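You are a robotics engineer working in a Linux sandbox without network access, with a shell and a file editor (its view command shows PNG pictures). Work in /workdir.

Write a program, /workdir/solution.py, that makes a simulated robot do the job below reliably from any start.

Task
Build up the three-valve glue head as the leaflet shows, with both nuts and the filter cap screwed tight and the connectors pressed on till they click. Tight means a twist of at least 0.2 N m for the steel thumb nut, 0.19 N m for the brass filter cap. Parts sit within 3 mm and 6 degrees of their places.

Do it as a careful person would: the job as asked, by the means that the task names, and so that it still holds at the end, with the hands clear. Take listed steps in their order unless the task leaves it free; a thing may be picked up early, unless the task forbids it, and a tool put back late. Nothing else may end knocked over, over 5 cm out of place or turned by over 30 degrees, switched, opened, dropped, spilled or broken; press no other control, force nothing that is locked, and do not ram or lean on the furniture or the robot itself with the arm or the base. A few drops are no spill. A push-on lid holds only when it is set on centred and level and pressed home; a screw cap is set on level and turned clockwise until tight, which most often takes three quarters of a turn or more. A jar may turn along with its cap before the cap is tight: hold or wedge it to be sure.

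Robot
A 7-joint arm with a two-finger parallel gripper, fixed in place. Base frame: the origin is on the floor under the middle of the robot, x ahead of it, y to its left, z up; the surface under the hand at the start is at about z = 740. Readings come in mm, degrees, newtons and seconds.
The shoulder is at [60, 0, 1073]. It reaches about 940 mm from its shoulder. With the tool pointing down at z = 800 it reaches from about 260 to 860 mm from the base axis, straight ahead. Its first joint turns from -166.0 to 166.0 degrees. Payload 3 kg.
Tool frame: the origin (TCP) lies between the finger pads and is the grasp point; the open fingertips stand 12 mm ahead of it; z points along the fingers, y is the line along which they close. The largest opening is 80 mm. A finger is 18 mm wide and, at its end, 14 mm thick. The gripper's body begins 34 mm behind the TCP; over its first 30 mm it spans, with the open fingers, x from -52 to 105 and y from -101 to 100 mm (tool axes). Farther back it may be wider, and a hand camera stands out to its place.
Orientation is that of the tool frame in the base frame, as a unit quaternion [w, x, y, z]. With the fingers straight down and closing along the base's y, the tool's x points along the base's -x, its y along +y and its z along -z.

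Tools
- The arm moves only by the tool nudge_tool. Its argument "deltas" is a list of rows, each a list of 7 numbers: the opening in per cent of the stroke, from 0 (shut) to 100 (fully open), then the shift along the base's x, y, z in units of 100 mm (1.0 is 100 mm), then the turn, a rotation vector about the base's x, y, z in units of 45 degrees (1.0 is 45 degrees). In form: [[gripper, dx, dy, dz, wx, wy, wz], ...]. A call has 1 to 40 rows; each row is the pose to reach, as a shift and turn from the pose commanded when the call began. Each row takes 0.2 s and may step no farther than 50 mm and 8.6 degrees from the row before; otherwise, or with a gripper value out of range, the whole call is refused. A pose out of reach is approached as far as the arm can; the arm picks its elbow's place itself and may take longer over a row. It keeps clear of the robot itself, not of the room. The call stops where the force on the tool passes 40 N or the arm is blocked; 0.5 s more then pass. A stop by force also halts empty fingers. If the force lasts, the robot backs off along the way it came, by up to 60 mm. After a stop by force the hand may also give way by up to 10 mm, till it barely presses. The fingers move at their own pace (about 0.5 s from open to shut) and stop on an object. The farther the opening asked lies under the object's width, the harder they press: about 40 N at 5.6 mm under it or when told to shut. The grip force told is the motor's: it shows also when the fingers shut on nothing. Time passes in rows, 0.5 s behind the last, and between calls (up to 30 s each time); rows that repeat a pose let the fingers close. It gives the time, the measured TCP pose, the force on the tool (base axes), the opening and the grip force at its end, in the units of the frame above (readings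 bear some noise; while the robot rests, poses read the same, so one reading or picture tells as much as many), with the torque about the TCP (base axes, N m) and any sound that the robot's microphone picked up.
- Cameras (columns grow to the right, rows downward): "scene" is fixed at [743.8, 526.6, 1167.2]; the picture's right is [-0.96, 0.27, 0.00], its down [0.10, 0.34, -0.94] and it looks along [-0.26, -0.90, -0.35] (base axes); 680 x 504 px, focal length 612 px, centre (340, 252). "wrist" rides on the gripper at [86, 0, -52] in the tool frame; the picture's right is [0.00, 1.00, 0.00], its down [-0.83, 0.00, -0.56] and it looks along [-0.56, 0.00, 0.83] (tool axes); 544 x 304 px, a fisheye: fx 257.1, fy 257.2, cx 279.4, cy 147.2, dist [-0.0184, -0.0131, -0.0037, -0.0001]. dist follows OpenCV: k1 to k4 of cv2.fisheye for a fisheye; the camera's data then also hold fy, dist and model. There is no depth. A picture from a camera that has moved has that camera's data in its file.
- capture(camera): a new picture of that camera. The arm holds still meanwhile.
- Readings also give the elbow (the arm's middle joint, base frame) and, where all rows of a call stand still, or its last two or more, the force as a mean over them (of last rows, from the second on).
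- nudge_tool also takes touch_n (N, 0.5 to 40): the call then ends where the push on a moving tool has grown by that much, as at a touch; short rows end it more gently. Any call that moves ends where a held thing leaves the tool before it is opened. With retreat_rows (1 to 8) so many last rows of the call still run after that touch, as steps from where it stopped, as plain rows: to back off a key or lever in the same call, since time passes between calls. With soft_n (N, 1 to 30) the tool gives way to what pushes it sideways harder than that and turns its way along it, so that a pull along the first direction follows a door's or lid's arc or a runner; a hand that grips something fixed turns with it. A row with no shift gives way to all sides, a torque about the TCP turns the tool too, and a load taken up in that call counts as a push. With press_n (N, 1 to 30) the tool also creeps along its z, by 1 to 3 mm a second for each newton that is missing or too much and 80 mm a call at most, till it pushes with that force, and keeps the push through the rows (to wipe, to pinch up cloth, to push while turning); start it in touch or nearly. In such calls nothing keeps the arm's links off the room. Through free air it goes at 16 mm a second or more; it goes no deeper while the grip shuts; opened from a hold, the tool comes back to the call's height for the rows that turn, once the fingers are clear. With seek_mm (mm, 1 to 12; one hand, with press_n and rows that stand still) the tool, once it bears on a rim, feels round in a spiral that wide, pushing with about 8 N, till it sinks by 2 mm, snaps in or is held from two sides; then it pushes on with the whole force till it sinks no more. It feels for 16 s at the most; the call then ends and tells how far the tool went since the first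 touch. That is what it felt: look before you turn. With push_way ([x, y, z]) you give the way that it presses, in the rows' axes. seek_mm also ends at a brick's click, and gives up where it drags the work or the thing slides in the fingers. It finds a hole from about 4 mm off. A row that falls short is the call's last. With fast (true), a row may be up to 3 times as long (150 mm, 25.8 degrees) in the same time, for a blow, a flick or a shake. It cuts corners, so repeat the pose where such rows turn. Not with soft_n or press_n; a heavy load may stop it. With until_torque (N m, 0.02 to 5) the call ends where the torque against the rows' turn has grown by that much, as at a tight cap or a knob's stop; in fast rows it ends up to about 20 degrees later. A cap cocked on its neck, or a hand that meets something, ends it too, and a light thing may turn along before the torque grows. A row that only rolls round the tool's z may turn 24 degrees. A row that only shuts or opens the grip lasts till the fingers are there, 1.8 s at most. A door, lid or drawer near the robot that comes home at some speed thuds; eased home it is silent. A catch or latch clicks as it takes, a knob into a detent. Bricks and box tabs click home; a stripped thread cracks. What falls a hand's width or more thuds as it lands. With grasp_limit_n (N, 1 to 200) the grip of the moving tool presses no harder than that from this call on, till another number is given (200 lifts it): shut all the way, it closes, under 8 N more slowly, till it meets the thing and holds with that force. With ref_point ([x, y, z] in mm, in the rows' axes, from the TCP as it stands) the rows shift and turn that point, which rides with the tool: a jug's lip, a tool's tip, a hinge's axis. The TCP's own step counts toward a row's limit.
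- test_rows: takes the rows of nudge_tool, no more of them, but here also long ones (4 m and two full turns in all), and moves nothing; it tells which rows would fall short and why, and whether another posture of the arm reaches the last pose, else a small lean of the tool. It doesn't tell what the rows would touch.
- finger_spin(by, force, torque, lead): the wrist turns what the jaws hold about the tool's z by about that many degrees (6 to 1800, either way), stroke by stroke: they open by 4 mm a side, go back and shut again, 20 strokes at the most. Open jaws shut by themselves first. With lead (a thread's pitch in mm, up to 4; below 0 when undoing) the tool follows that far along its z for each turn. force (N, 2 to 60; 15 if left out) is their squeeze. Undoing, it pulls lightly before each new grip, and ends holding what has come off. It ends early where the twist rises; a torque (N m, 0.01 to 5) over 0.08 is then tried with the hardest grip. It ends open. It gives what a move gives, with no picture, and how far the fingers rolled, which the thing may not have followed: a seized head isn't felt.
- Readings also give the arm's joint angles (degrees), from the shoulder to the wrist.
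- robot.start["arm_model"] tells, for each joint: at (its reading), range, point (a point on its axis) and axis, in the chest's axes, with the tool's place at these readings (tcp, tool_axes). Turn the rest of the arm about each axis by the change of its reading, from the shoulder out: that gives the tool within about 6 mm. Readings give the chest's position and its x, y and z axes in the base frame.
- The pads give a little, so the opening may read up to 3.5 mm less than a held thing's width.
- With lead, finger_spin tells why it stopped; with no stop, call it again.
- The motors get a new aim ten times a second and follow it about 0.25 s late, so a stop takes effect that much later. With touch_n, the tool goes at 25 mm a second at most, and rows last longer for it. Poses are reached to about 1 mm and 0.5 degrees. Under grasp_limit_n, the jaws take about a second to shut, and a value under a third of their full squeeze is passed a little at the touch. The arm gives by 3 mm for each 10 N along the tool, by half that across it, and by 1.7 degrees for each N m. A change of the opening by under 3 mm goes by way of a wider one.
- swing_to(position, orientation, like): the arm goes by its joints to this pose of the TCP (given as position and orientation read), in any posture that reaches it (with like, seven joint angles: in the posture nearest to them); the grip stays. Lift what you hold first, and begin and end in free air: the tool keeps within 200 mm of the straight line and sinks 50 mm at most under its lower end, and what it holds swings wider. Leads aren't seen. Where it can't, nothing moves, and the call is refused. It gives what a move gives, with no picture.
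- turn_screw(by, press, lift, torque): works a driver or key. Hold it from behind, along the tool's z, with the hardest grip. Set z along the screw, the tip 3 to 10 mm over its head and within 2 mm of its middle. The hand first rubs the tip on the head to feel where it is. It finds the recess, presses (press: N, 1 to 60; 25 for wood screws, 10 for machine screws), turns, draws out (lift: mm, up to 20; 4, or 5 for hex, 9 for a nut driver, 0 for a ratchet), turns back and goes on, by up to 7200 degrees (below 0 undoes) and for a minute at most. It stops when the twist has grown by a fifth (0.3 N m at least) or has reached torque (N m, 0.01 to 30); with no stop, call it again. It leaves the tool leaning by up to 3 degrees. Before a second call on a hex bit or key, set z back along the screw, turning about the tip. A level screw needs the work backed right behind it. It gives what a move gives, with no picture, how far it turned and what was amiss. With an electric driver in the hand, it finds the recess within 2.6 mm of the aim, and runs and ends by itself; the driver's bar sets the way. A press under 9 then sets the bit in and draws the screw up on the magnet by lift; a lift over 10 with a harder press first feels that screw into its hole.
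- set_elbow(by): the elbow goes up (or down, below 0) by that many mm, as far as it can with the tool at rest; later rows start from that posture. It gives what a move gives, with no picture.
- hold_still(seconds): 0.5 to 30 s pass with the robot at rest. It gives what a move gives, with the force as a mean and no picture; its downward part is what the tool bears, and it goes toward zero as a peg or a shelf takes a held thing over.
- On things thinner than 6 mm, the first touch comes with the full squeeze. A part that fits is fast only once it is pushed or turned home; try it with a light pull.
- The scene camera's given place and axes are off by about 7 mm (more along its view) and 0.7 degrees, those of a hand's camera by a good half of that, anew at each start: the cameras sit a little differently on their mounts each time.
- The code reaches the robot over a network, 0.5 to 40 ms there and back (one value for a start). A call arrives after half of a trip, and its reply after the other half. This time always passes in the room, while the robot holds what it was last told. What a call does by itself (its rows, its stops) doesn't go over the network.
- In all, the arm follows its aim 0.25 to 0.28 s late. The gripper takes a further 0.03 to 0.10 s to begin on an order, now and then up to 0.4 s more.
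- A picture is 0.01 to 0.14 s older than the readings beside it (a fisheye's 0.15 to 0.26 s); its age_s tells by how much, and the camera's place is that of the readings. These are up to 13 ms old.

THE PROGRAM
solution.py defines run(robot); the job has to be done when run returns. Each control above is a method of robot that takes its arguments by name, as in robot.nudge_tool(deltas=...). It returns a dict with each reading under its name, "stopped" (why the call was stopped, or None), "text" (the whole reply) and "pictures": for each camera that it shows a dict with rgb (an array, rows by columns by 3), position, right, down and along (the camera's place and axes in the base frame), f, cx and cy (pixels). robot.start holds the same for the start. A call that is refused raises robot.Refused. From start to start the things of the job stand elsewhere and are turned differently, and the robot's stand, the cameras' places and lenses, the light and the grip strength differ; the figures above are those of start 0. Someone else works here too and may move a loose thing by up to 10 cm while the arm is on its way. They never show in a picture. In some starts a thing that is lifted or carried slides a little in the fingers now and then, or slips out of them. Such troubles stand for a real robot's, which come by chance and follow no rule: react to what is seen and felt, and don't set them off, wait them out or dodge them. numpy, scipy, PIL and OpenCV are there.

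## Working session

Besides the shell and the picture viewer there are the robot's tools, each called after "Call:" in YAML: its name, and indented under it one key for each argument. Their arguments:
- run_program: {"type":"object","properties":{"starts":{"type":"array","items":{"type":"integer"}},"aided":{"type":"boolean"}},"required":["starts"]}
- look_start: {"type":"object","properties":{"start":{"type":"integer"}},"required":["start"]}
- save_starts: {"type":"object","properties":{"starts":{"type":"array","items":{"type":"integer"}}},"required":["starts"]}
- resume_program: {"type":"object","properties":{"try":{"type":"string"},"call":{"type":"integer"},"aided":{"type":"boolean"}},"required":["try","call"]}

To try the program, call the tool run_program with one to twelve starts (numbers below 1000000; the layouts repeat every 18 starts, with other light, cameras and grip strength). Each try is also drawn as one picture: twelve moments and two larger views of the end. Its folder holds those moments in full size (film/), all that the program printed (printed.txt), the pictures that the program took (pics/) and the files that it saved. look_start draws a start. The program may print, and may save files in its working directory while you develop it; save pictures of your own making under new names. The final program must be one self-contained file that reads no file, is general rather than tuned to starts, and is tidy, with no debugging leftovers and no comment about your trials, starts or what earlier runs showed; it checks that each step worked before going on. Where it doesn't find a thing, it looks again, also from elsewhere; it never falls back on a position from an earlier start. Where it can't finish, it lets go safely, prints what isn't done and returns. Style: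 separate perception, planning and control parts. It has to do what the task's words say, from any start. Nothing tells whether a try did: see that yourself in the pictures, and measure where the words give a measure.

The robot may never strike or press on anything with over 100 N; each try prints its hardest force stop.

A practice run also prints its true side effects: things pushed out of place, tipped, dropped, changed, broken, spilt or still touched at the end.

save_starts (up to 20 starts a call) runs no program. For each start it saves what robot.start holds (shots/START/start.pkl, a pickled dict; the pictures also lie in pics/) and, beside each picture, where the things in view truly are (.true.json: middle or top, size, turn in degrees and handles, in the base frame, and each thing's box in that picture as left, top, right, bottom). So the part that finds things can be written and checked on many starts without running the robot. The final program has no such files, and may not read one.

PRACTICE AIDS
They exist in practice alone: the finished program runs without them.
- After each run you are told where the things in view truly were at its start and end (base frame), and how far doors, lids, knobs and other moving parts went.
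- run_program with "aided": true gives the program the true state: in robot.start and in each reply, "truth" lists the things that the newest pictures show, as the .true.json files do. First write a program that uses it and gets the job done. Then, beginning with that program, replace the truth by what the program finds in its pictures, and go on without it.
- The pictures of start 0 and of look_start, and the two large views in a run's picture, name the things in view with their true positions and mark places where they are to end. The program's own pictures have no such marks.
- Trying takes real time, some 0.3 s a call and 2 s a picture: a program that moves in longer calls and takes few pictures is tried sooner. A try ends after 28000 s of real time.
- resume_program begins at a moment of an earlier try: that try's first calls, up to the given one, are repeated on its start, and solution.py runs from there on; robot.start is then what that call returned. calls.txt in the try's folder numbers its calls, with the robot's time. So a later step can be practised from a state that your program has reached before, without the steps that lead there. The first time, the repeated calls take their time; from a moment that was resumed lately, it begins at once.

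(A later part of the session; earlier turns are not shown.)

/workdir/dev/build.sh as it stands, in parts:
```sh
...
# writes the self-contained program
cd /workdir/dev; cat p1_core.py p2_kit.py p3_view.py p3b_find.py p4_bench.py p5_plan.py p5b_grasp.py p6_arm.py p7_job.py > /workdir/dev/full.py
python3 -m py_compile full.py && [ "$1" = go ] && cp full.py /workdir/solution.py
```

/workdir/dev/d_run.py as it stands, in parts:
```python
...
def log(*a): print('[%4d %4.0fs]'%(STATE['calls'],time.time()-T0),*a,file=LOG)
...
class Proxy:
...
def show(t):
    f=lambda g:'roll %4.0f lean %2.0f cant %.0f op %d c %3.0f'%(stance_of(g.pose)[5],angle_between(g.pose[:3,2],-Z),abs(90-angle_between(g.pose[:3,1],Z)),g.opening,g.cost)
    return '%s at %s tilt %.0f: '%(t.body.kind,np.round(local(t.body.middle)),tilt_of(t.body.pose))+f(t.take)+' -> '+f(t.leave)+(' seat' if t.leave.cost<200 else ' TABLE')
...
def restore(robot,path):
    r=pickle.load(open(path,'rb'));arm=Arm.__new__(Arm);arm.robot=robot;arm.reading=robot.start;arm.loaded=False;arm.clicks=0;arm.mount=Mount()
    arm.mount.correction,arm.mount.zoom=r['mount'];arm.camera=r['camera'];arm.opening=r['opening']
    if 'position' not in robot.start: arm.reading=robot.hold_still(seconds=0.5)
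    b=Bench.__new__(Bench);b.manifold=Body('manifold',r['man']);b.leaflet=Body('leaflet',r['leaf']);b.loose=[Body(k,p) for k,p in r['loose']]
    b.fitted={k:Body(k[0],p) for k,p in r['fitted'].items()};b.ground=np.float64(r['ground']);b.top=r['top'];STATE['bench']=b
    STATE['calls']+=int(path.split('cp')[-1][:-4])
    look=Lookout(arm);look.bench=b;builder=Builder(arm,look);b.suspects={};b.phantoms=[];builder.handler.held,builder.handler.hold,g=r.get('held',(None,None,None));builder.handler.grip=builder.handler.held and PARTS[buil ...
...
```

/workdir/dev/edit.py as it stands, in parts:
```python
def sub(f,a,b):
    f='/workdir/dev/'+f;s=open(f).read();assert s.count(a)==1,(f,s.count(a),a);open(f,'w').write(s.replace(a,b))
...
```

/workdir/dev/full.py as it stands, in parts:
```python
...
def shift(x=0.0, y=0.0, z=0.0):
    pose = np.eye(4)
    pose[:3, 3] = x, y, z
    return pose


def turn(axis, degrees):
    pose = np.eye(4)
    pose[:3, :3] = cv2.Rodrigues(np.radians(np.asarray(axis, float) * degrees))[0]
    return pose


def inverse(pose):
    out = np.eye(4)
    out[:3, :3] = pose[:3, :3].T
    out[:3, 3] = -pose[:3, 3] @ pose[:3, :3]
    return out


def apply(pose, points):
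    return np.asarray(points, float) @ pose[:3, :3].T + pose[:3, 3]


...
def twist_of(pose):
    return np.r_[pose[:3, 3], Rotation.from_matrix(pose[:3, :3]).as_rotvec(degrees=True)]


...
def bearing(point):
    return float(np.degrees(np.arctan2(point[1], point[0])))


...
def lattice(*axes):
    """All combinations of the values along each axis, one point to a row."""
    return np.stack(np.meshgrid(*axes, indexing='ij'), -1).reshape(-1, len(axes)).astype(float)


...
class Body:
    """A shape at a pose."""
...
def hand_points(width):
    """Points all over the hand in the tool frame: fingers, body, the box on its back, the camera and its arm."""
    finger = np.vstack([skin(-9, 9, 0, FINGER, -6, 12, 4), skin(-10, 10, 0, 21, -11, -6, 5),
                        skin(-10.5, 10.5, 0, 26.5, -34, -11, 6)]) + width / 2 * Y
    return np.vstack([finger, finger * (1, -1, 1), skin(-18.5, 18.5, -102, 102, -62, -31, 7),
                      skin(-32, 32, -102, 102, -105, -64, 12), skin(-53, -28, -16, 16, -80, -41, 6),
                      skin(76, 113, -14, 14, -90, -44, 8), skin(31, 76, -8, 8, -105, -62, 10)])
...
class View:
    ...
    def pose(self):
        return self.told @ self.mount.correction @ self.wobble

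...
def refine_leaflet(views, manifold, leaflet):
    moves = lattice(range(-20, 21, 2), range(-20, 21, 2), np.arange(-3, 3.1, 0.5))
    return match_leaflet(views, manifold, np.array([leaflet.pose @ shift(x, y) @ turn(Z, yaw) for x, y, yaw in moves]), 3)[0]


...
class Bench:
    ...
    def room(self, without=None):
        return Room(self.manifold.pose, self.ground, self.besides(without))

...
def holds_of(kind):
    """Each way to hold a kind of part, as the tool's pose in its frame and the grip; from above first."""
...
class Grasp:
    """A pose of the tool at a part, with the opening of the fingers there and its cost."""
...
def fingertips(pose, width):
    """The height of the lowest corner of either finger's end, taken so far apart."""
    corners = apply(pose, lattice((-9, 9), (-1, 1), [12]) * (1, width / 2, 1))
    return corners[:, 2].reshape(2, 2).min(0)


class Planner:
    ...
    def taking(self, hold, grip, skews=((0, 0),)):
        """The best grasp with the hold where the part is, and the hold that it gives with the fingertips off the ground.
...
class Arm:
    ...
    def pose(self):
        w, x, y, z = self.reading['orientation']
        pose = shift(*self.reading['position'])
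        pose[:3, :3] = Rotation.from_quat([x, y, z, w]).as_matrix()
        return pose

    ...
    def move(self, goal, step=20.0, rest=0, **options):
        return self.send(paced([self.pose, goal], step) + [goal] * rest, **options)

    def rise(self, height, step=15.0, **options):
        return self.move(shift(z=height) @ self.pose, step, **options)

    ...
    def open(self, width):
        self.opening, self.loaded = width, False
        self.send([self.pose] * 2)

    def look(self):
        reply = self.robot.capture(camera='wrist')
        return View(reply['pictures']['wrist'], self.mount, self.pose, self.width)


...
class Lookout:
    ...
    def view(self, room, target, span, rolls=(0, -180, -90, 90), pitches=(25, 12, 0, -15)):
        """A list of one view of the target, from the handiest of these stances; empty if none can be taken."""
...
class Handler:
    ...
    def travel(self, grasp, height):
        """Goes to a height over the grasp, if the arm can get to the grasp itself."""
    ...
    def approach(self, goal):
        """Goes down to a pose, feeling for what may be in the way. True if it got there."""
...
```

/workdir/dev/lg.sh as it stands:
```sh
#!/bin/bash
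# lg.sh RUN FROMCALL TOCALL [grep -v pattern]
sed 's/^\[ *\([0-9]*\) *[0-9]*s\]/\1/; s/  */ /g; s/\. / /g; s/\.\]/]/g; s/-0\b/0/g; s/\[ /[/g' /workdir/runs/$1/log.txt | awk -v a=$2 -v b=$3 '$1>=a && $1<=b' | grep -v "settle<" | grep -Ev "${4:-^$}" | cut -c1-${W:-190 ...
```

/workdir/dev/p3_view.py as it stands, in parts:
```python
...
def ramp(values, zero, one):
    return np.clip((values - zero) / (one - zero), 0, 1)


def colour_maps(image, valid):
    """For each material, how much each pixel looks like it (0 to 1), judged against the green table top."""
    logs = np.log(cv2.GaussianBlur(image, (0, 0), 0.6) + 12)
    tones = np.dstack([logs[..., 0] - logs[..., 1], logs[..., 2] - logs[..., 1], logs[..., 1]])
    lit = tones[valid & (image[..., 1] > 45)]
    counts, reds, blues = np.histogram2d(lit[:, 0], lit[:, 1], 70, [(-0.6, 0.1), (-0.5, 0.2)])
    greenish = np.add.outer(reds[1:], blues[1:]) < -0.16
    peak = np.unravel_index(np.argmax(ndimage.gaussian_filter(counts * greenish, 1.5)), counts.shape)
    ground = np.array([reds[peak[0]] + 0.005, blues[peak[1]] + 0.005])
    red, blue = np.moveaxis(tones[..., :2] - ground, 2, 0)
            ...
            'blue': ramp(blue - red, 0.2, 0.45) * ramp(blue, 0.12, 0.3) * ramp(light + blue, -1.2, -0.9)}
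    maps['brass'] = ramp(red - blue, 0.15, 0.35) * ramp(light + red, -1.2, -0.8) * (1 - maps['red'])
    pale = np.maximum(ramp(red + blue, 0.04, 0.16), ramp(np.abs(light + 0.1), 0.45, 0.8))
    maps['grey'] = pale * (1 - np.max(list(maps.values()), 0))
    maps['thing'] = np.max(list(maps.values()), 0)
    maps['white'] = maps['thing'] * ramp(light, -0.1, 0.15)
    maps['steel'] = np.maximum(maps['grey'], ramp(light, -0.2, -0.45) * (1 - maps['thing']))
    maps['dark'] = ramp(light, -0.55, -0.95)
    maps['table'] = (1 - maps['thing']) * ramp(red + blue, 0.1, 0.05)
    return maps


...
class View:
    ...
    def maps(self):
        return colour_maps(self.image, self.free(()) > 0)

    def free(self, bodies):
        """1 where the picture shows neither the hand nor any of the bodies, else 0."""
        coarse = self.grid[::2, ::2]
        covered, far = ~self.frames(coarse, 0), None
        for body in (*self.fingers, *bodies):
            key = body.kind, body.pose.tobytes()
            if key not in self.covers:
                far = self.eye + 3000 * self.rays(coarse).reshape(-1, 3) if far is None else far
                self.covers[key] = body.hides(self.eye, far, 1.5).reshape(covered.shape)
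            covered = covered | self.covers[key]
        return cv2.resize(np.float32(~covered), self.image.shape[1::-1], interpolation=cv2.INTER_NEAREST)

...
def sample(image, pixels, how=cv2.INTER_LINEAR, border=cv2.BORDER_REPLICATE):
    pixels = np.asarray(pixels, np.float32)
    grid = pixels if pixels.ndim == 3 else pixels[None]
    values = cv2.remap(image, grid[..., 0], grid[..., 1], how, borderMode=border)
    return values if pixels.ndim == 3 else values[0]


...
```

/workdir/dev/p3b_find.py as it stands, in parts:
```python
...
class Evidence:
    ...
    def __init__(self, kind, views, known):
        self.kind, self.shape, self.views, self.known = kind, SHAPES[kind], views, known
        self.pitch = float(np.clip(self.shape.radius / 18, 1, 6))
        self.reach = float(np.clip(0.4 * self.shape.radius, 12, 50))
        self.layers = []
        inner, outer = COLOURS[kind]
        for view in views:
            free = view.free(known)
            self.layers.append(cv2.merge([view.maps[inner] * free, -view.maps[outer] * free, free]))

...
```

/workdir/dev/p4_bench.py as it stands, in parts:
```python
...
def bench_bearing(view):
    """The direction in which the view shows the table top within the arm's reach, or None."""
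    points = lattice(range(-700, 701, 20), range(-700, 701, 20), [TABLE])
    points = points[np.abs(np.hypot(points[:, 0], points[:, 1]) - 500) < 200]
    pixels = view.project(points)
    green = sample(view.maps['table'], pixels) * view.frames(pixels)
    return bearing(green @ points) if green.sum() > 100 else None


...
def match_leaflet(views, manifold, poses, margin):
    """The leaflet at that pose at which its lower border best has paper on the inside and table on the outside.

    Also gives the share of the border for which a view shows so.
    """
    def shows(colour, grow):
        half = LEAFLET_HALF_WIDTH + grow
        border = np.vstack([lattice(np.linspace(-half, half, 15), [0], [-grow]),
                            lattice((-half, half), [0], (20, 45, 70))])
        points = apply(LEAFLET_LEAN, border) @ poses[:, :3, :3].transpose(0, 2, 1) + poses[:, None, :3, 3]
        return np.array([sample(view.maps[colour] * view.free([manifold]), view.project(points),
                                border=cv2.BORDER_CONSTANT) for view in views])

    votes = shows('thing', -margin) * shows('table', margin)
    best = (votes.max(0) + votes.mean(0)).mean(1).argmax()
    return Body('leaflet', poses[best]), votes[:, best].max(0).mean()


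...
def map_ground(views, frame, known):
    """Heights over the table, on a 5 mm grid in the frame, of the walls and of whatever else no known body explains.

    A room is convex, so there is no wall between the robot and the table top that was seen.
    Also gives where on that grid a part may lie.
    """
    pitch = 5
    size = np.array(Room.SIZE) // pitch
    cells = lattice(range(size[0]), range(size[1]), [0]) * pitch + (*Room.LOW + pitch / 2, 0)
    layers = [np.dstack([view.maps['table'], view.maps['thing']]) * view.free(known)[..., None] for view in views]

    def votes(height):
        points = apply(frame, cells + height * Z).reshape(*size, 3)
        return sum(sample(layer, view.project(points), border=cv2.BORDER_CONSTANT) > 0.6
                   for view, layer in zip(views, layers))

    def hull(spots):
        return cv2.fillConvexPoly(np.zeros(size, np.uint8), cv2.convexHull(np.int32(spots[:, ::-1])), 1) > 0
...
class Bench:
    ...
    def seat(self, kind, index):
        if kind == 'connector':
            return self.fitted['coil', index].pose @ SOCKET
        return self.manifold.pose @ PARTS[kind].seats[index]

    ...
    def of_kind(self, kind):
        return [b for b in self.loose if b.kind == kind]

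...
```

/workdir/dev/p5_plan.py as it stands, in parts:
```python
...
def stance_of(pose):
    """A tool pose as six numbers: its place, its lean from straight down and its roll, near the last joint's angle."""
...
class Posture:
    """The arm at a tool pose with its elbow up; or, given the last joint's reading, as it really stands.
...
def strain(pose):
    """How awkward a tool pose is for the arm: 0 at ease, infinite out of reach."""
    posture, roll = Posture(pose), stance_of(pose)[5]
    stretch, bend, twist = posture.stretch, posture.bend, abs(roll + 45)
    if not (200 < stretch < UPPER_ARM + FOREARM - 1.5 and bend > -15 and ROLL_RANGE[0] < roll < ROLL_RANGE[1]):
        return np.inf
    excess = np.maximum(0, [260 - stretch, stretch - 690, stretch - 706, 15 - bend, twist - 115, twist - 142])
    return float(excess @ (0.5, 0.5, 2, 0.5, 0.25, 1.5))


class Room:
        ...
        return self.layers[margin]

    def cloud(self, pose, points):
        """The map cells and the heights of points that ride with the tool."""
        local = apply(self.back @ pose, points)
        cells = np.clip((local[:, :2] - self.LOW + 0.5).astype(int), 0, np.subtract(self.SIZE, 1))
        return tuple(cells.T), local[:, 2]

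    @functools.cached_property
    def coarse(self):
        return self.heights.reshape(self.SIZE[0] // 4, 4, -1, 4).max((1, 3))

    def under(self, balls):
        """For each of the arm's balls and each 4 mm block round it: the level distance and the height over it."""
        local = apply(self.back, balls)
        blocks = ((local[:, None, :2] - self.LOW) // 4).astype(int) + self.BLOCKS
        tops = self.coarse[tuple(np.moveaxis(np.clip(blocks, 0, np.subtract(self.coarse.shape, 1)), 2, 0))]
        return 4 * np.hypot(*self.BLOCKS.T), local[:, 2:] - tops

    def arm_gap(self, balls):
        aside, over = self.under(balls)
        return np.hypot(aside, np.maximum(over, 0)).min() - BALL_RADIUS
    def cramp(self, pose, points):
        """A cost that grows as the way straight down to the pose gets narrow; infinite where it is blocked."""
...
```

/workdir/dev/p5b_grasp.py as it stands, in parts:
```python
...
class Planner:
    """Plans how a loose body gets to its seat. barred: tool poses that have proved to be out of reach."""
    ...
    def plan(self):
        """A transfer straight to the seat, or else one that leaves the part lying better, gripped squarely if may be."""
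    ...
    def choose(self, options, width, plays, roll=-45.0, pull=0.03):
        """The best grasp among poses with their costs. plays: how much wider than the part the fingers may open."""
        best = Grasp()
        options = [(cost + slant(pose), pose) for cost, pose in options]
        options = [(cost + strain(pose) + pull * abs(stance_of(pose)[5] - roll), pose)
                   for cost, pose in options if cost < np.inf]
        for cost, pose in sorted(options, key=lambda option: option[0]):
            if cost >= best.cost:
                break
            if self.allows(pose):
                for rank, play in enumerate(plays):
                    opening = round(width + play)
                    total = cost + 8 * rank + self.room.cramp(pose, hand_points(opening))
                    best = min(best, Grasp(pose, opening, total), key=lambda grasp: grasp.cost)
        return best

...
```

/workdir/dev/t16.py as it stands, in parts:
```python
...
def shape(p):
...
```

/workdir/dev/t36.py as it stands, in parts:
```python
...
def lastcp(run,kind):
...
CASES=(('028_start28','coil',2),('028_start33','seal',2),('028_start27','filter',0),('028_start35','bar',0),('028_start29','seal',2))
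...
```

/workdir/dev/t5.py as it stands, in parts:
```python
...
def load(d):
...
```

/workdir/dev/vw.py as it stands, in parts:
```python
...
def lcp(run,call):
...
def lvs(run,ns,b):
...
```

```bash
cd /workdir/dev; python3 - <<'E'
from edit import *
sub('p5_plan.py','''    posture, roll = Posture(pose), stance_of(pose)[5]
    stretch, bend, twist = posture.stretch, posture.bend, abs(roll + 45)
''','''    posture = Posture(pose)
    stretch, bend, roll, twist = posture.stretch, posture.bend, posture.last_joint, abs(posture.last_joint + 45)
''')
sub('p5b_grasp.py','pull * abs(stance_of(pose)[5] - roll)','pull * abs(Posture(pose).last_joint - roll)')
# memory
sub('p3_view.py','''    maps['table'] = (1 - maps['thing']) * ramp(red + blue, 0.1, 0.05)
    return maps
''','''    maps['table'] = (1 - maps['thing']) * ramp(red + blue, 0.1, 0.05)
    return {colour: np.uint8(255 * values + 0.5) for colour, values in maps.items()}
''')
sub('p3_view.py','how much each pixel looks like it (0 to 1)','how much each pixel looks like it (0 to 255)')
sub('p3_view.py','''    @functools.cached_property
    def grid(self):
        height, width = self.image.shape[:2]
        return np.dstack(np.meshgrid(np.arange(width), np.arange(height)))

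''','')
sub('p3_view.py','''    def free(self, bodies):
        """1 where the picture shows neither the hand nor any of the bodies, else 0."""
        coarse = self.grid[::2, ::2]
''','''    def shows(self, colour):
        return self.maps[colour] * np.float32(1 / 255)

    def free(self, bodies):
        """1 where the picture shows neither the hand nor any of the bodies, else 0."""
        height, width = self.image.shape[:2]
        coarse = np.dstack(np.meshgrid(np.arange(0, width, 2), np.arange(0, height, 2)))
''')
sub('p3_view.py','return cv2.resize(np.float32(~covered), self.image.shape[1::-1], interpolation','return cv2.resize(np.float32(~covered), (width, height), interpolation')
sub('p3b_find.py','[view.maps[inner] * free, -view.maps[outer] * free, free]','[view.shows(inner) * free, -view.shows(outer) * free, free]')
sub('p3b_find.py','view.maps[colour]','view.shows(colour)')
sub('p4_bench.py',"sample(view.maps['table'], pixels)","sample(view.shows('table'), pixels)")
sub('p4_bench.py',"view.maps[colour] * view.free","view.shows(colour) * view.free")
sub('p4_bench.py',"    def shows(colour, grow):","    def seen(colour, grow):")
sub('p4_bench.py',"shows('thing', -margin) * shows('table', margin)","seen('thing', -margin) * seen('table', margin)")
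sub('p4_bench.py',"[view.maps['table'], view.maps['thing']]","[view.shows('table'), view.shows('thing')]")
E
grep -n "\.grid\|\.maps" t*.py d_*.py vw.py | cut -c1-120 | head; python3 t36.py 1
cat > t38.py <<'E'
__name__='x';exec(open('t36.py').read())
import resource
for run,kind,i in CASES:
    b,c=lastcp(run,kind);n=b.of_kind(kind)[-1]
    t0=time.time();P=Planner(b,n,b.seat(kind,i),[]);r=P.plan();print(run,kind,show(r,b),'%.1fs'%(time.time()-t0),resource.getrusage(0).ru_maxrss//1000)
E
python3 t38.py
```

```text
t24.py:10:        rows+=[np.uint8(im[:,:,::-1]),np.uint8(255*sample(v.maps['grey'],w.pixels))[...,None].repeat(3,2),np.u
t28.py:5:    im=overlay(v,[b],2,(b.middle,55),v.bodies);w=np.uint8(255*np.dstack([v.maps[COLOURS[kind][0]]*v.free([o for
t35.py:8:    A=[cv2.GaussianBlur(v.maps['thing']*f,(0,0),.7) for v,f in zip(V,F)];B=[cv2.GaussianBlur(v.maps['table']*f,
t4.py:8:    v=vs[0];u=v.project(P);tb=sample(v.maps['table'],u)*v.frames(u)
t9.py:6:grid(ims+[cv2.cvtColor(np.uint8(255*v.maps[k]*v.free([man])),cv2.COLOR_GRAY2BGR) for k in ('thing','table') for 
028_start28 373 coil [271. 293.  17.] yaw -75 tilt 0 r 862 leaflet [  1. 228.  -1.] shoulder [  12. -530.  333.]
028_start33 90 seal [-228.  309.    4.] yaw 90 tilt 0 r 873 leaflet [ 18. 228.  -7.] shoulder [  12. -530.  333.]
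028_start27 743 filter [ 58. -49.  23.] yaw 90 tilt 0 r 482 leaflet [106. 191.   5.] shoulder [  12. -529.  333.]
028_start35 350 bar [ 61. 130.   5.] yaw 117 tilt 0 r 730 leaflet [ 29. 230.   1.] shoulder [   4. -598.  333.]
028_start29 101 seal [-219.  307.    4.] yaw 90 tilt 0 r 847 leaflet [ 39. 238.  -2.] shoulder [ -89. -530.  333.]
028_start28 coil none 1.7s 104
028_start33 seal none 3.9s 116
028_start27 filter none 14.2s 125
028_start35 bar roll  -31 lean  0 cant  0 op 40 c   0 -> roll  -90 lean  0 cant  0 op 32 c   2 grip [0.  0.  7.5] skew 0 0.3s 139
028_start29 seal roll -136 lean 45 cant  0 op 42 c  44 -> roll   24 lean 45 cant  0 op 34 c  31 grip [0. 0. 7.] skew 0 0.9s 149
```

View /workdir/view/m.png

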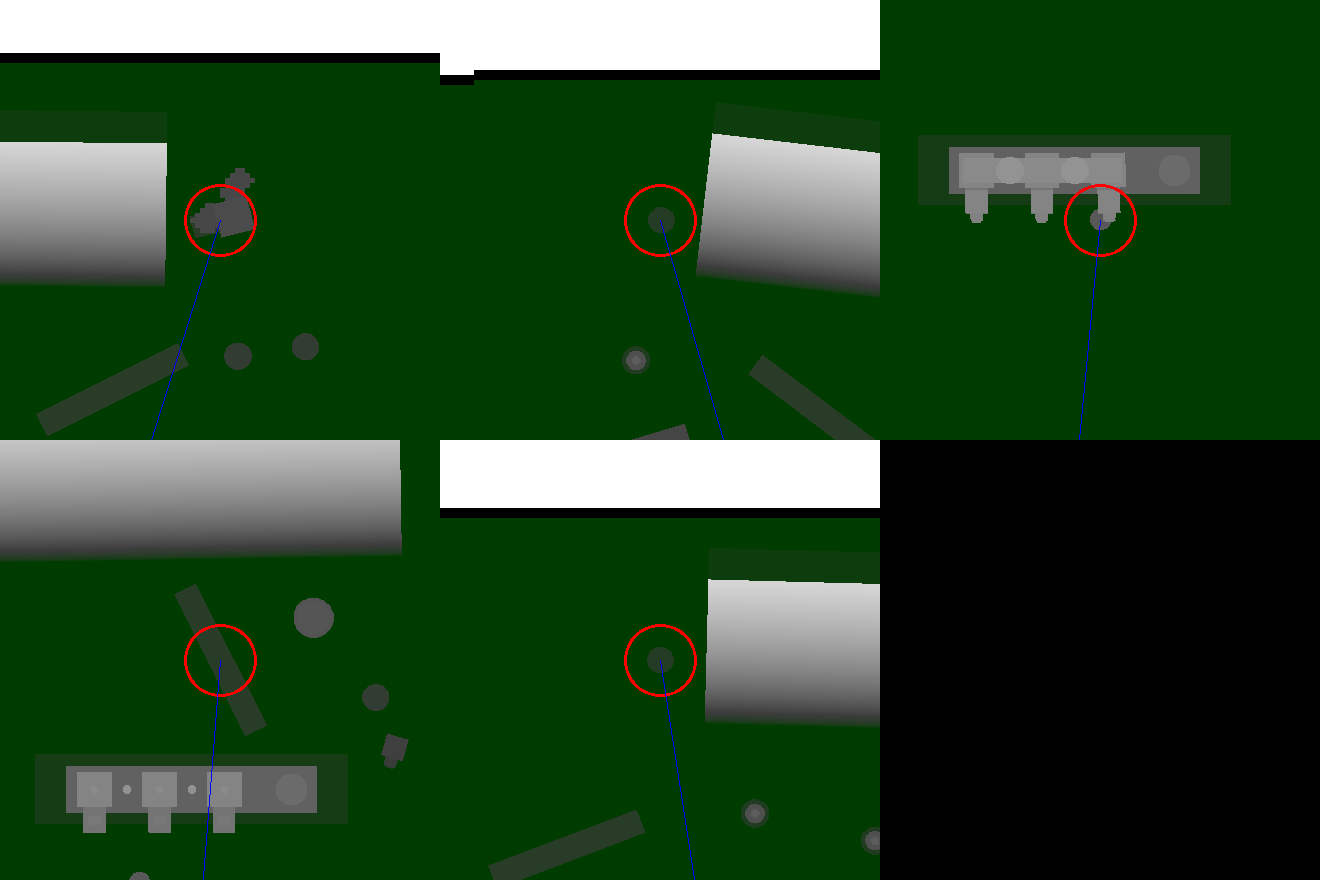

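```bash
cd /workdir/dev; cat > t39.py <<'E'
__name__='x';exec(open('t36.py').read())
seen={}
for d in sorted(glob.glob('../runs/02[5678]_start*')):
    cps=sorted(int(f.split('cp')[-1][:-4]) for f in glob.glob(d+'/cp*.pkl'))
    if cps and cps[0]<80: seen[int(d.split('start')[1])]=(d.split('/')[-1],cps[0])
FIRST=[seen[s] for s in sorted(seen,key=lambda s:(s%18,s))]
if len(A):
  for run,c in FIRST:
    b=lcp(run,c);back=inverse(b.manifold.pose);out=[]
    for n in b.loose:
        r=np.hypot(*(n.middle-SHOULDER)[:2])
        if r>815 and n.kind in PARTS: out.append('%s%s r%.0f'%(n.kind,np.round(apply(back,n.middle)[:2]).astype(int),r))
    print(int(run.split('start')[1])%18,run,len(b.loose),'sh',apply(back,SHOULDER)[:2].round(),'leaf',twist_of(back@b.leaflet.pose)[[0,1,5]].round(),*out)
E
python3 - <<'E'
import re
s=open('/workdir/dev/t36.py').read().replace("if A:\n","if A==['36']:\n");open('/workdir/dev/t36.py','w').write(s)
E
python3 t39.py 1
```

```text
0 025_start0 21 sh [  70. -548.] leaf [ 80. 238.  -1.]
1 028_start1 21 sh [  56. -598.] leaf [ 57. 211.   0.] seal[-231  220] r867 seal[-379  161] r874
2 027_start2 21 sh [ 110. -530.] leaf [ 40. 242.  -2.]
3 027_start21 21 sh [ 155. -648.] leaf [ 33. 248.   2.] tube[-58 198] r872 tube[-174  172] r883 coil[424 191] r881 nut[-68 140] r819 plunger[-204   88] r818 plunger[-246  101] r849
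4 027_start4 21 sh [ 113. -530.] leaf [ 18. 239.  -1.]
5 028_start5 21 sh [ 112. -529.] leaf [-83. 225.   1.] nut[172 316] r848
6 027_start24 21 sh [ 112. -529.] leaf [133. 233.   3.]
7 028_start7 21 sh [ 112. -530.] leaf [ 39. 189.   0.]
8 027_start26 21 sh [ -37. -530.] leaf [-10. 229.   0.] tube[-267  289] r850 connector[351 237] r859
9 028_start27 21 sh [  12. -529.] leaf [106. 191.   5.]
10 028_start28 21 sh [  12. -530.] leaf [  1. 228.  -1.] coil[271 293] r862
11 028_start29 21 sh [ -89. -530.] leaf [ 39. 238.  -2.] seal[-219  307] r847 nut[288 265] r880 nut[378 219] r882
12 028_start30 21 sh [  70. -547.] leaf [ 34. 224.   2.] seal[-232  257] r859
14 028_start32 21 sh [  12. -530.] leaf [ -0. 238.   0.] nut[380 209] r826
15 028_start33 21 sh [  12. -530.] leaf [ 18. 228.  -7.] seal[-228  309] r873
16 028_start34 21 sh [   4. -647.] leaf [ 28. 219.  -1.] tube[-121  158] r815
17 028_start35 21 sh [   4. -598.] leaf [ 29. 230.   1.] tube[-336  160] r831 connector[368 155] r836
```

```bash
cd /workdir/dev; python3 - <<'E'
exec(open('vw.py').read().split("if __name__")[0])
r=pickle.load(open('../runs/028_start33/v001.pkl','rb'))
for t in r['truth']:
    if 'leaf' in t['name'] or 'tray' in t['name'] or 'rack' in t['name']: print({k:v for k,v in t.items() if k!='box'})
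print(sorted(set(t['name'] for t in r['truth'])))
E
ls ../runs/028_start33 | head -5; ls ../runs/028_start33/film; ./lg.sh 028_start33 60 200 "follow<|open<" | tail -30 | cut -c1-150
```

```text
['black valve coil', 'core tube', 'grey connector', 'plunger needle', 'red clamp bar', 'short filter screen', 'small blue seal']
calls.txt
cp110.pkl
cp123.pkl
cp136.pkl
cp149.pkl
00_0s.png
01_19s.png
02_39s.png
03_92s.png
04_116s.png
05_140s.png
06_188s.png
07_248s.png
08_329s.png
09_467s.png
10_605s.png
11_706s.png
165 view v045 view<circle<examine<look_for<seek
168 view v046 view<circle<examine<look_for<seek
168 confirm review<examine<look_ tube [-253 170 26] True 0.96(0.78) truth-seen [0.4 0.5 0.4] tilt 0 dyaw 0
168 candidates seal [('0.81', array([-228., 310., 4]), 0), ('0.31', array([-225., 302., 13]), 90)]
171 view v047 view<circle<examine<free_up<choose
174 view v048 view<circle<examine<free_up<choose
174 confirm review<examine<free_ tube [-254 169 26] True 0.93(0.78) truth-seen [0.1 -1 0.4] tilt 0 dyaw 0
174 confirm review<examine<free_ seal [-228 310 4] True 0.80(0.75) truth-seen [0.7 0.7 0 ] tilt 0 dyaw 0
174 SHOVE None
174 TROUBLE seal 2 the hand could not get round it as it lay
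175 move<rise<withdraw n3 p[-230.9 274.8 189.8] q3 30 q7 -136 F[0 -1 0] Tz 0.01 w 9.1 g 0 t 467 
175 CHECKPOINT seal 2
176 raise_elbow<view<circle<exam n0 p[-230.7 274.9 189.7] q3 23 q7 -138 F[0 0 0] Tz 0.01 w 9.1 g 0 t 468 {'by': 200} out of reach, approached as far a
179 view v049 view<circle<examine<look_for<seek
182 view v050 view<circle<examine<look_for<seek
182 confirm review<examine<look_ tube [-253 170 26] True 0.94(0.76) truth-seen [0 0.7 0.4] tilt 0 dyaw 0
182 candidates seal [('0.82', array([-228., 310., 4]), 0), ('0.27', array([-226., 302., 13]), 90)]
185 view v051 view<circle<examine<free_up<choose
188 view v052 view<circle<examine<free_up<choose
188 confirm review<examine<free_ tube [-253 170 26] True 0.95(0.77) truth-seen [0.2 0.9 0.4] tilt 0 dyaw 0
188 confirm review<examine<free_ seal [-228 310 4] True 0.78(0.73) truth-seen [0.4 0.9 0 ] tilt 0 dyaw 0
188 SHOVE None
188 TROUBLE seal 2 the hand could not get round it as it lay
189 move<rise<withdraw n2 p[-231.4 275.2 190.2] q3 24 q7 -139 F[1 0 0] Tz 0.00 w 9.1 g 0 t 514 
189 CHECKPOINT seal 2
192 view v053 view<circle<examine<look_for<seek
195 view v054 view<circle<examine<look_for<seek
195 confirm review<examine<look_ tube [-253 170 26] True 0.96(0.79) truth-seen [0.1 0.9 0.4] tilt 0 dyaw 0
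195 candidates seal [('0.83', array([-228., 310., 4]), 0), ('0.31', array([-225., 302., 13]), 90)]
198 view v055 view<circle<examine<free_up<choose
```

View /workdir/runs/028_start33/film/10_605s.png

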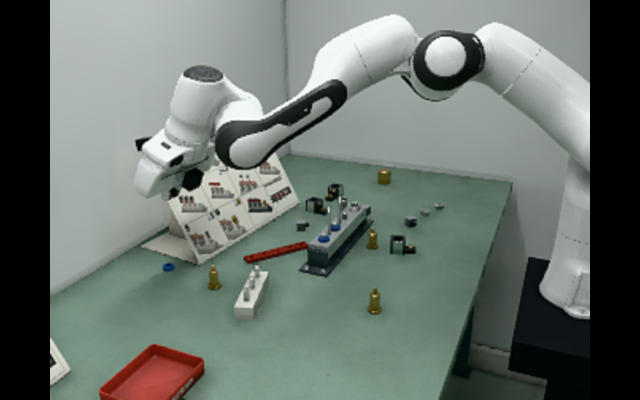

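```bash
cd /workdir/dev; SC=1.2 H=0 RAW=1 C=2 python3 vw.py 028_start33 45 46 47 48; ls /workdir/shots | head -3; grep -l -i leaf /workdir/shots/*/*.json /workdir/shots/*/pics/*.json 2>/dev/null | head -3
```

```text
0
1
10
```

View /workdir/view/m.png

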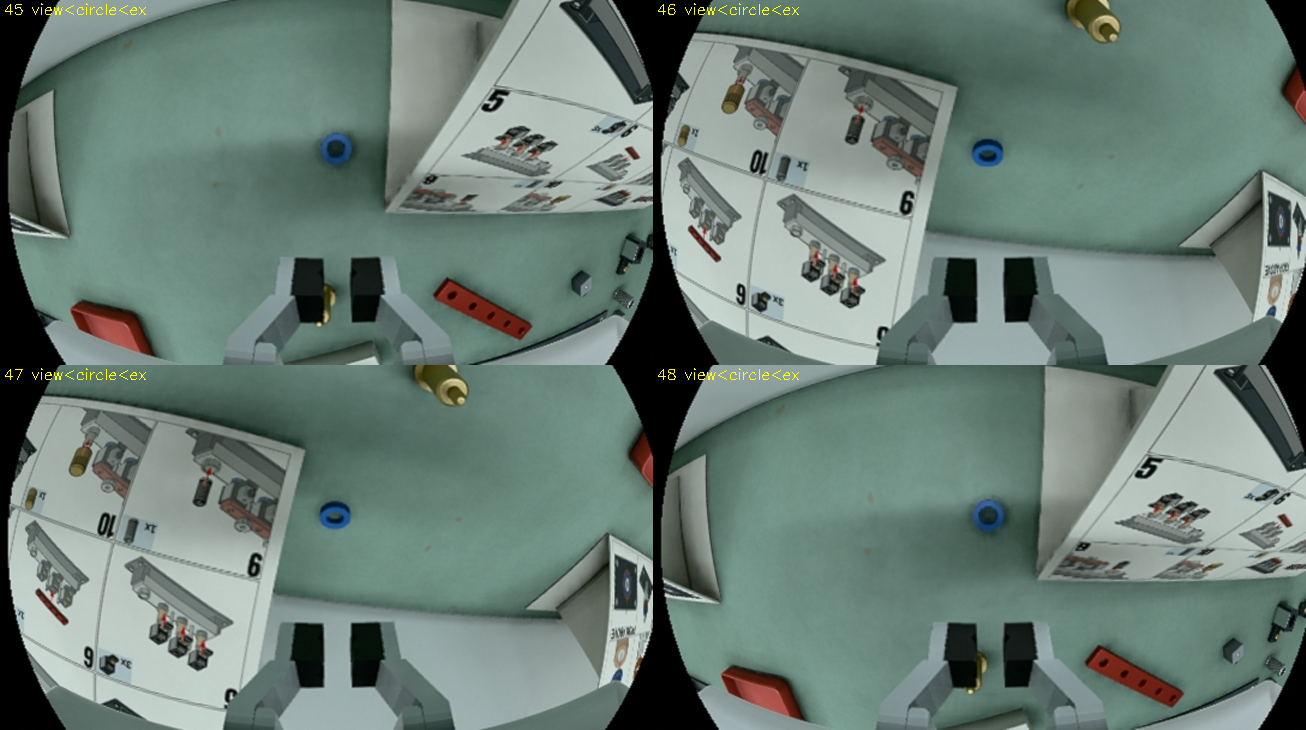

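```bash
cd /workdir/dev; cat > x1.py <<'E'
exec(open('/workdir/dev/d_run.py').read())
def run(robot):
    B=restore(Proxy(robot),'/workdir/runs/028_start33/cp175.pkl');arm,h,b=B.arm,B.handler,B.bench
    L=b.leaflet.pose
    tool=turn(Z,90)@turn(Y,-45)@DOWN
    if tool[2,0]<0: tool=tool@turn(Z,180)
    start=L@shift(-190,-22,19)@tool
    log(stance_of(start),strain(start),b.room().cramp(start,hand_points(2)))
    h.travel(Grasp(start,2),50);arm.open(2);arm.look();log(h.approach(start))
    for k in range(1,7):
        r=arm.move(shift(*L[:3,1]*(10*k+5))@start,5,rest=1,touch_n=15);log(k,r)
        if not r: break
    arm.look()
    arm.move(start,10);arm.rise(150);B.lookout.view(b.room(),apply(L,(-100,0,0)),300)
E
echo "exec(open('/workdir/dev/x1.py').read())" > ../solution.py
```

```text
(no output)
```

Call:
resume_program:
  try: "028_start33"
  call: 175
  aided: true

```text
start 33: the program ran to its end; ended at 489 s after 19 calls; force stops 0; side effects: none; picture: runs/029_start33/film.png
truly, at the start (base frame, mm): small blue seal middle [900.0, 240.0, 744.0], turned -114.0 degrees; plunger needle middle [645.0, 322.0, 769.0], turned -73.0 degrees; core tube middle [512.0, -39.0, 766.0], turned -141.0 degrees; black valve coil middle [438.0, -45.0, 757.0], turned -73.0 degrees; small blue seal middle [481.0, 96.0, 744.0], turned 83.0 degrees; plunger needle middle [658.0, 279.0, 769.0], turned -73.0 degrees; core tube middle [420.0, 218.0, 766.0], turned 133.0 degrees; black valve coil middle [722.0, -298.0, 757.0], turned 174.0 degrees; small blue seal middle [506.0, 281.0, 744.0], turned 136.0 degrees; plunger needle middle [671.0, 236.0, 769.0], turned -73.0 degrees; core tube middle [759.0, 265.0, 766.0], turned -123.0 degrees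; black valve coil middle [721.0, -185.0, 757.0], turned -104.0 degrees; red clamp bar middle [708.0, 83.0, 745.0], turned -127.0 degrees; short filter screen middle [650.0, -194.0, 763.0], turned -77.0 degrees; grey connector middle [594.0, -224.0, 752.0], turned -13.0 degrees; grey connector middle [457.0, -191.0, 752.0], turned -132.0 degrees
truly, at the end (base frame, mm): small blue seal middle [900.0, 240.0, 744.0], turned -114.0 degrees; plunger needle middle [645.0, 322.0, 769.0], turned -73.0 degrees; core tube middle [512.0, -39.0, 766.0], turned -141.0 degrees; black valve coil middle [438.0, -45.0, 757.0], turned -73.0 degrees; small blue seal middle [589.0, 12.0, 800.0], turned 97.0 degrees; plunger needle middle [658.0, 279.0, 769.0], turned -73.0 degrees; core tube middle [420.0, 218.0, 766.0], turned 133.0 degrees; black valve coil middle [722.0, -298.0, 757.0], turned 174.0 degrees; small blue seal middle [589.0, 77.0, 800.0], turned 121.0 degrees; plunger needle middle [671.0, 236.0, 769.0], turned -73.0 degrees; core tube middle [759.0, 265.0, 766.0], turned -123.0 degrees; black valve coil middle [721.0, -185.0, 757.0], turned -104.0 degrees; red clamp bar middle [708.0, 83.0, 745.0], turned -127.0 degrees; short filter screen middle [650.0, -194.0, 763.0], turned -77.0 degrees; grey connector middle [594.0, -224.0, 752.0], turned -13.0 degrees; grey connector middle [457.0, -191.0, 752.0], turned -132.0 degrees
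```

```bash
cd /workdir/dev; ./lg.sh 029_start33 0 999 | cut -c1-220; SC=1.0 H=0 C=2 python3 vw.py 029_start33 1 2 3
```

```text
175 [817.93 185.4 759 -5.21 -44.7 -159.61] 13.507811623657478 60.24317448141238
176 raise_elbow<travel n0 p[-230.9 274.8 189.9] q3 24 q7 -138 F[0 0 1] Tz 0.00 w 9.4 g 0 t 469 {'by': 200} out of reach, approached as far as the arm can: row 1
178 follow<travel n6 p[-173 227 74.8] q3 -16 q7 -80 F[-1 0 -1] Tz 0.01 w 9.4 g 0 t 471 
179 follow<travel n3 p[-173.1 228.8 69.5] q3 -16 q7 -79 F[1 0 0] Tz 0.00 w 9.4 g 0 t 472 
180 open n2 p[-173 228.7 69.4] q3 -17 q7 -77 F[0 0 0] Tz 0.02 w 2.5 g 0 t 473 
181 view v001 
182 approach n6 p[-172.5 228.8 24.2] q3 -19 q7 -72 F[0 1 0] Tz 0.03 w 2.5 g 0 t 475 {'touch_n': 8} 
183 move<approach n3 p[-173.1 229.1 18.5] q3 -19 q7 -72 F[0 0 0] Tz 0.01 w 2.5 g 0 t 476 {'touch_n': 8} 
185 True
186 move n5 p[-171.5 243.7 20.3] q3 -16 q7 -79 F[0 0 2] Tz 0.00 w 2.6 g 0 t 480 {'touch_n': 15} 
186 1 True
187 move n3 p[-170.4 252.7 19.9] q3 -14 q7 -81 F[-1 2 3] Tz 0.01 w 2.5 g 0 t 481 {'touch_n': 15} 
187 2 True
188 move n4 p[-170.1 259.3 20.5] q3 -12 q7 -86 F[-1 1 1] Tz 0.02 w 2.4 g 0 t 482 {'touch_n': 15} stopped in row 4: force changed by as much as was asked
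188 3 False
189 view v002 
190 move n4 p[-172.7 228.2 18.2] q3 -20 q7 -71 F[0 -1 0] Tz 0.01 w 2.6 g 0 t 484 
191 move<rise n11 p[-172 228.7 167.9] q3 -7 q7 -96 F[0 0 0] Tz 0.00 w 2.6 g 0 t 486 
193 follow<view n5 p[-77.4 208.2 213.3] q3 30 q7 -159 F[0 0 0] Tz 0.01 w 9.1 g 0 t 489 
194 view v003 view
```

View /workdir/view/m.png

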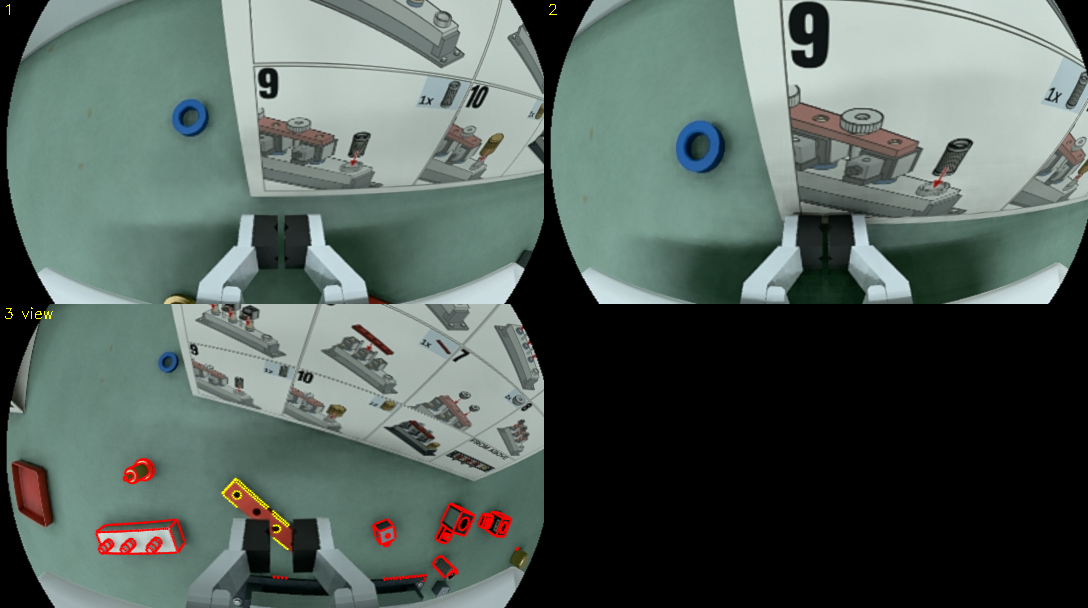

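```bash
cd /workdir/dev; python3 - <<'E'
__name__='x';exec(open('vw.py').read())
b=lcp('028_start33',175)
for run,ns in (('029_start33',[3]),('029_start33',[1]),('028_start33',[45,48])):
    V=lvs(run,ns,b);L=refine_leaflet(V,b.manifold,b.leaflet);print(twist_of(inverse(b.leaflet.pose)@L.pose))
    L=Body('leaflet',b.leaflet.pose);print(fit(L,V,10*ON_LEVEL,[b.manifold],off=8),twist_of(inverse(b.leaflet.pose)@L.pose))
E
grep -il leaflet ../runs/*/printed.txt | head; grep -h -i "leaflet" ../start0/pics/*.json | head -3
```

```text
[ 2.   8.   0.   0.  -0.  -2.5]
0.7358478168955956 [-5.88  8.44 -0.    0.   -0.   -2.58]
[ 2. -2.  0.  0.  0.  0.]
0.6667086807836222 [ 2.25 -1.1   0.   -0.    0.   -1.15]
[ 2. -4.  0.  0.  0.  0.]
0.5576655923154004 [ 0.92 -3.66  0.   -0.   -0.   -0.05]
```

```bash
cd /workdir/dev; cat > t40.py <<'E'
__name__='x';exec(open('t39.py').read().split('if len(A)')[0])
rng=np.random.default_rng(1)
def cases(n):
    out=[];total=0
    B=[lcp(*f) for f in FIRST]
    while len(out)<n:
        b=copy.copy(B[rng.integers(len(B))]);b.loose=[];b.ground=np.where(b.ground>100,b.ground,0)
        kind=rng.choice(['seal']*3+['tube']*3+['coil']*3+['connector']*3+['nut']*2+['filter','cap','bar'])
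        body=Body(kind,b.manifold.pose@shift(rng.uniform(-380,424),rng.uniform(-150,330))@turn(Z,rng.uniform(0,360)))
        r=np.hypot(*(body.middle-SHOULDER)[:2]);p=apply(inverse(b.leaflet.pose),body.points)
        if r>883 or (np.maximum(np.abs(p[:,0])-213,-p[:,1]).min()<20): continue
        total+=1
        m=apply(inverse(b.leaflet.pose),body.middle)
        if (abs(m[0])<340 and m[1]>-50) or r>865:
            b.loose=[body];out.append((b,body,m,r))
    return out,total
def pushed(b,side,d):
    b=copy.copy(b);pivot=shift(-side*110,87);b.leaflet=Body('leaflet',b.leaflet.pose@pivot@turn(Z,side*np.degrees(d/300))@inverse(pivot));return b
def solvable(b,body):
    P=Planner(b,body,b.manifold.pose@PARTS[body.kind].seats[0],[]);yaws=(0,10,-10,20,-20) if body.kind in PERIODS else (0,)
    for cants in ((0,),(5,-5,10,-10,15,-15)):
        if any(P.taking(h,g,lattice(yaws,cants))[0].cost<np.inf for h,g in holds_of(body.kind)): return True
    return False
if A:
  C,total=cases(int(A[0]));print(total);fails=0
  for b,body,m,r in C:
    if not solvable(b,body):
        fails+=1;d=next((d for d in (10,20,30,45,60) if solvable(pushed(b,np.sign(m[0]),d),body)),None)
        print(body.kind,np.round(m[:2]),'r %.0f'%r,'push',d,flush=True)
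  print(fails,total)
E
time python3 t40.py 150
```

```text
1566
connector [284.  55.] r 869 push 30
seal [-279.   92.] r 878 push 20
tube [-260.   99.] r 881 push 20
3 1566
real	1m24.352s
user	1m19.706s
sys	0m3.836s
```

```bash
cd /workdir/dev; cat > t41.py <<'E'
import sys;sys.argv=sys.argv[:1];exec(open('t40.py').read())
for run,kind,i in CASES[:2]:
    b,c=lastcp(run,kind);n=b.of_kind(kind)[-1];b.ground=np.where(b.ground>100,b.ground,0);m=apply(inverse(b.leaflet.pose),n.middle)
    for d in (0,5,10,15,20,30,45):
        bb=pushed(b,np.sign(m[0]),d);t0=time.time();print(run,d,show(Planner(bb,n,b.seat(kind,i),[]).plan(),b),'%.1f'%(time.time()-t0))
E
python3 t41.py
```

```text
028_start28 0 roll  -56 lean 36 cant 10 op 59 c 172 -> roll  -69 lean 35 cant  0 op 57 c 254 grip [ 0.  0. 26.] skew 22 2.4
028_start28 5 roll  -44 lean 35 cant  5 op 50 c 124 -> roll  -69 lean 35 cant  0 op 53 c 239 grip [ 0.  0. 26.] skew 11 1.7
028_start28 10 roll  -44 lean 35 cant  5 op 50 c 112 -> roll  -69 lean 35 cant  0 op 53 c 239 grip [ 0.  0. 26.] skew 11 1.7
028_start28 15 roll  -33 lean 35 cant  0 op 50 c  51 -> roll  -96 lean 35 cant  0 op 42 c  24 grip [ 0.  0. 26.] skew 0 0.1
028_start28 20 roll  -33 lean 35 cant  0 op 50 c  51 -> roll  -96 lean 35 cant  0 op 42 c  24 grip [ 0.  0. 26.] skew 0 0.1
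028_start28 30 roll  -33 lean 35 cant  0 op 50 c  51 -> roll  -96 lean 35 cant  0 op 42 c  24 grip [ 0.  0. 26.] skew 0 0.1
028_start28 45 roll  -33 lean 35 cant  0 op 50 c  51 -> roll  -96 lean 35 cant  0 op 42 c  24 grip [ 0.  0. 26.] skew 0 0.1
028_start33 0 none 4.5
028_start33 5 none 3.8
028_start33 10 none 4.4
028_start33 15 none 4.0
028_start33 20 none 3.8
028_start33 30 roll -142 lean 35 cant  5 op 35 c 151 -> roll  -89 lean 35 cant  0 op 43 c 236 grip [0. 0. 7.] skew 5 4.0
028_start33 45 roll -160 lean 35 cant  5 op 35 c 166 -> roll  -89 lean 35 cant  0 op 43 c 236 grip [0. 0. 7.] skew 5 4.7
```

```bash
cd /workdir/dev; cat > t42.py <<'E'
import sys;sys.argv=sys.argv[:1];exec(open('t40.py').read())
b,c=lastcp('028_start33','seal');n=b.of_kind('seal')[-1];print(apply(inverse(b.leaflet.pose),n.middle))
def gapto(L,pose,pts):
    p=apply(inverse(L.pose@LEAFLET_LEAN)@pose,pts);d=np.maximum(np.abs(p[:,0])-LEAFLET_HALF_WIDTH,-p[:,1]);return d.min()
rad=bearing(n.middle-SHOULDER)
for lean in (20,25,30,35,40,45,48,50):
  row=[]
  for cant in (0,5,10,15,-10):
    best=None
    for yaw in np.arange(-90,91,2.5):
      for flip in (0,180):
        pose=shift(*n.place+7*Z)@turn(Z,rad+yaw)@turn(X,cant)@turn(Y,-lean)@DOWN@turn(Z,flip)@shift(z=-BITE)
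        op=34+abs(cant)*.3;lift=max(0,TABLE+1-apply(pose,hand_points(round(op)))[:,2].min());pose=shift(z=lift)@pose
        if np.isfinite(strain(pose)) and fingertips(pose,25.8).max()<TABLE+6.5:
            g=gapto(b.leaflet,pose,hand_points(round(op)))
            if best is None or g>best[0]: best=(g,yaw,flip,lift)
    row.append('c%d: -'%cant if best is None else 'c%d: gap %.0f yaw %.0f f%d lift %.1f'%(cant,*best))
  print(lean,' | '.join(row))
E
python3 t42.py
```

```text
[-254.26   51.96    4.  ]
20 c0: - | c5: - | c10: - | c15: - | c-10: -
25 c0: - | c5: - | c10: - | c15: - | c-10: -
30 c0: gap -22 yaw -20 f0 lift 7.2 | c5: gap -14 yaw -30 f180 lift 6.5 | c10: - | c15: - | c-10: -
35 c0: gap -10 yaw -30 f180 lift 4.1 | c5: gap -6 yaw -38 f180 lift 6.9 | c10: - | c15: - | c-10: -
40 c0: gap -3 yaw -35 f180 lift 4.4 | c5: gap -1 yaw -42 f180 lift 7.2 | c10: - | c15: - | c-10: -
45 c0: gap -0 yaw -38 f180 lift 4.6 | c5: gap -1 yaw -42 f180 lift 7.4 | c10: - | c15: - | c-10: -
48 c0: gap 0 yaw -38 f180 lift 4.7 | c5: gap -0 yaw -42 f180 lift 7.5 | c10: - | c15: - | c-10: -
50 c0: gap 1 yaw -40 f180 lift 4.8 | c5: gap 1 yaw -45 f180 lift 7.5 | c10: - | c15: - | c-10: -
```

```bash
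cd /workdir/dev; cat > t43.py <<'E'
import sys;sys.argv=sys.argv[:1];exec(open('t40.py').read())
b,c=lastcp('028_start33','seal');n=b.of_kind('seal')[-1];back=inverse(b.manifold.pose)
near=[o for o in b.loose if o is not n and np.linalg.norm(o.middle-n.middle)<330];print([(o.kind,apply(back,o.middle)[:2].round()) for o in near])
for d in (0,5,10,18):
  for drop in ([],['tube'],['bar'],['tube','bar'],['tube','bar','rack','plunger']):
    bb=pushed(b,-1,d);bb.loose=[o for o in b.loose if not (o in near and o.kind in drop)]
    print(d,drop,show(Planner(bb,n,b.seat('seal',2),[]).plan(),b))
E
python3 t43.py
```

```text
[('bar', array([-71., 118.])), ('tube', array([-253.,  169.])), ('rack', array([-266.,   68.])), ('plunger', array([-224.,   81.])), ('plunger', array([-267.,   68.])), ('plunger', array([-310.,   55.]))]
0 [] none
0 ['tube'] none
0 ['bar'] none
0 ['tube', 'bar'] none
0 ['tube', 'bar', 'rack', 'plunger'] roll -146 lean 50 cant  5 op 35 c 142 -> roll  -93 lean 50 cant  0 op 43 c 245 grip [0. 0. 7.] skew 5
5 [] none
5 ['tube'] none
5 ['bar'] none
5 ['tube', 'bar'] none
5 ['tube', 'bar', 'rack', 'plunger'] none
10 [] none
10 ['tube'] none
10 ['bar'] none
10 ['tube', 'bar'] none
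10 ['tube', 'bar', 'rack', 'plunger'] none
18 [] none
18 ['tube'] none
18 ['bar'] none
18 ['tube', 'bar'] none
18 ['tube', 'bar', 'rack', 'plunger'] roll -146 lean 50 cant  5 op 35 c 127 -> roll  -93 lean 50 cant  0 op 43 c 245 grip [0. 0. 7.] skew 5
```

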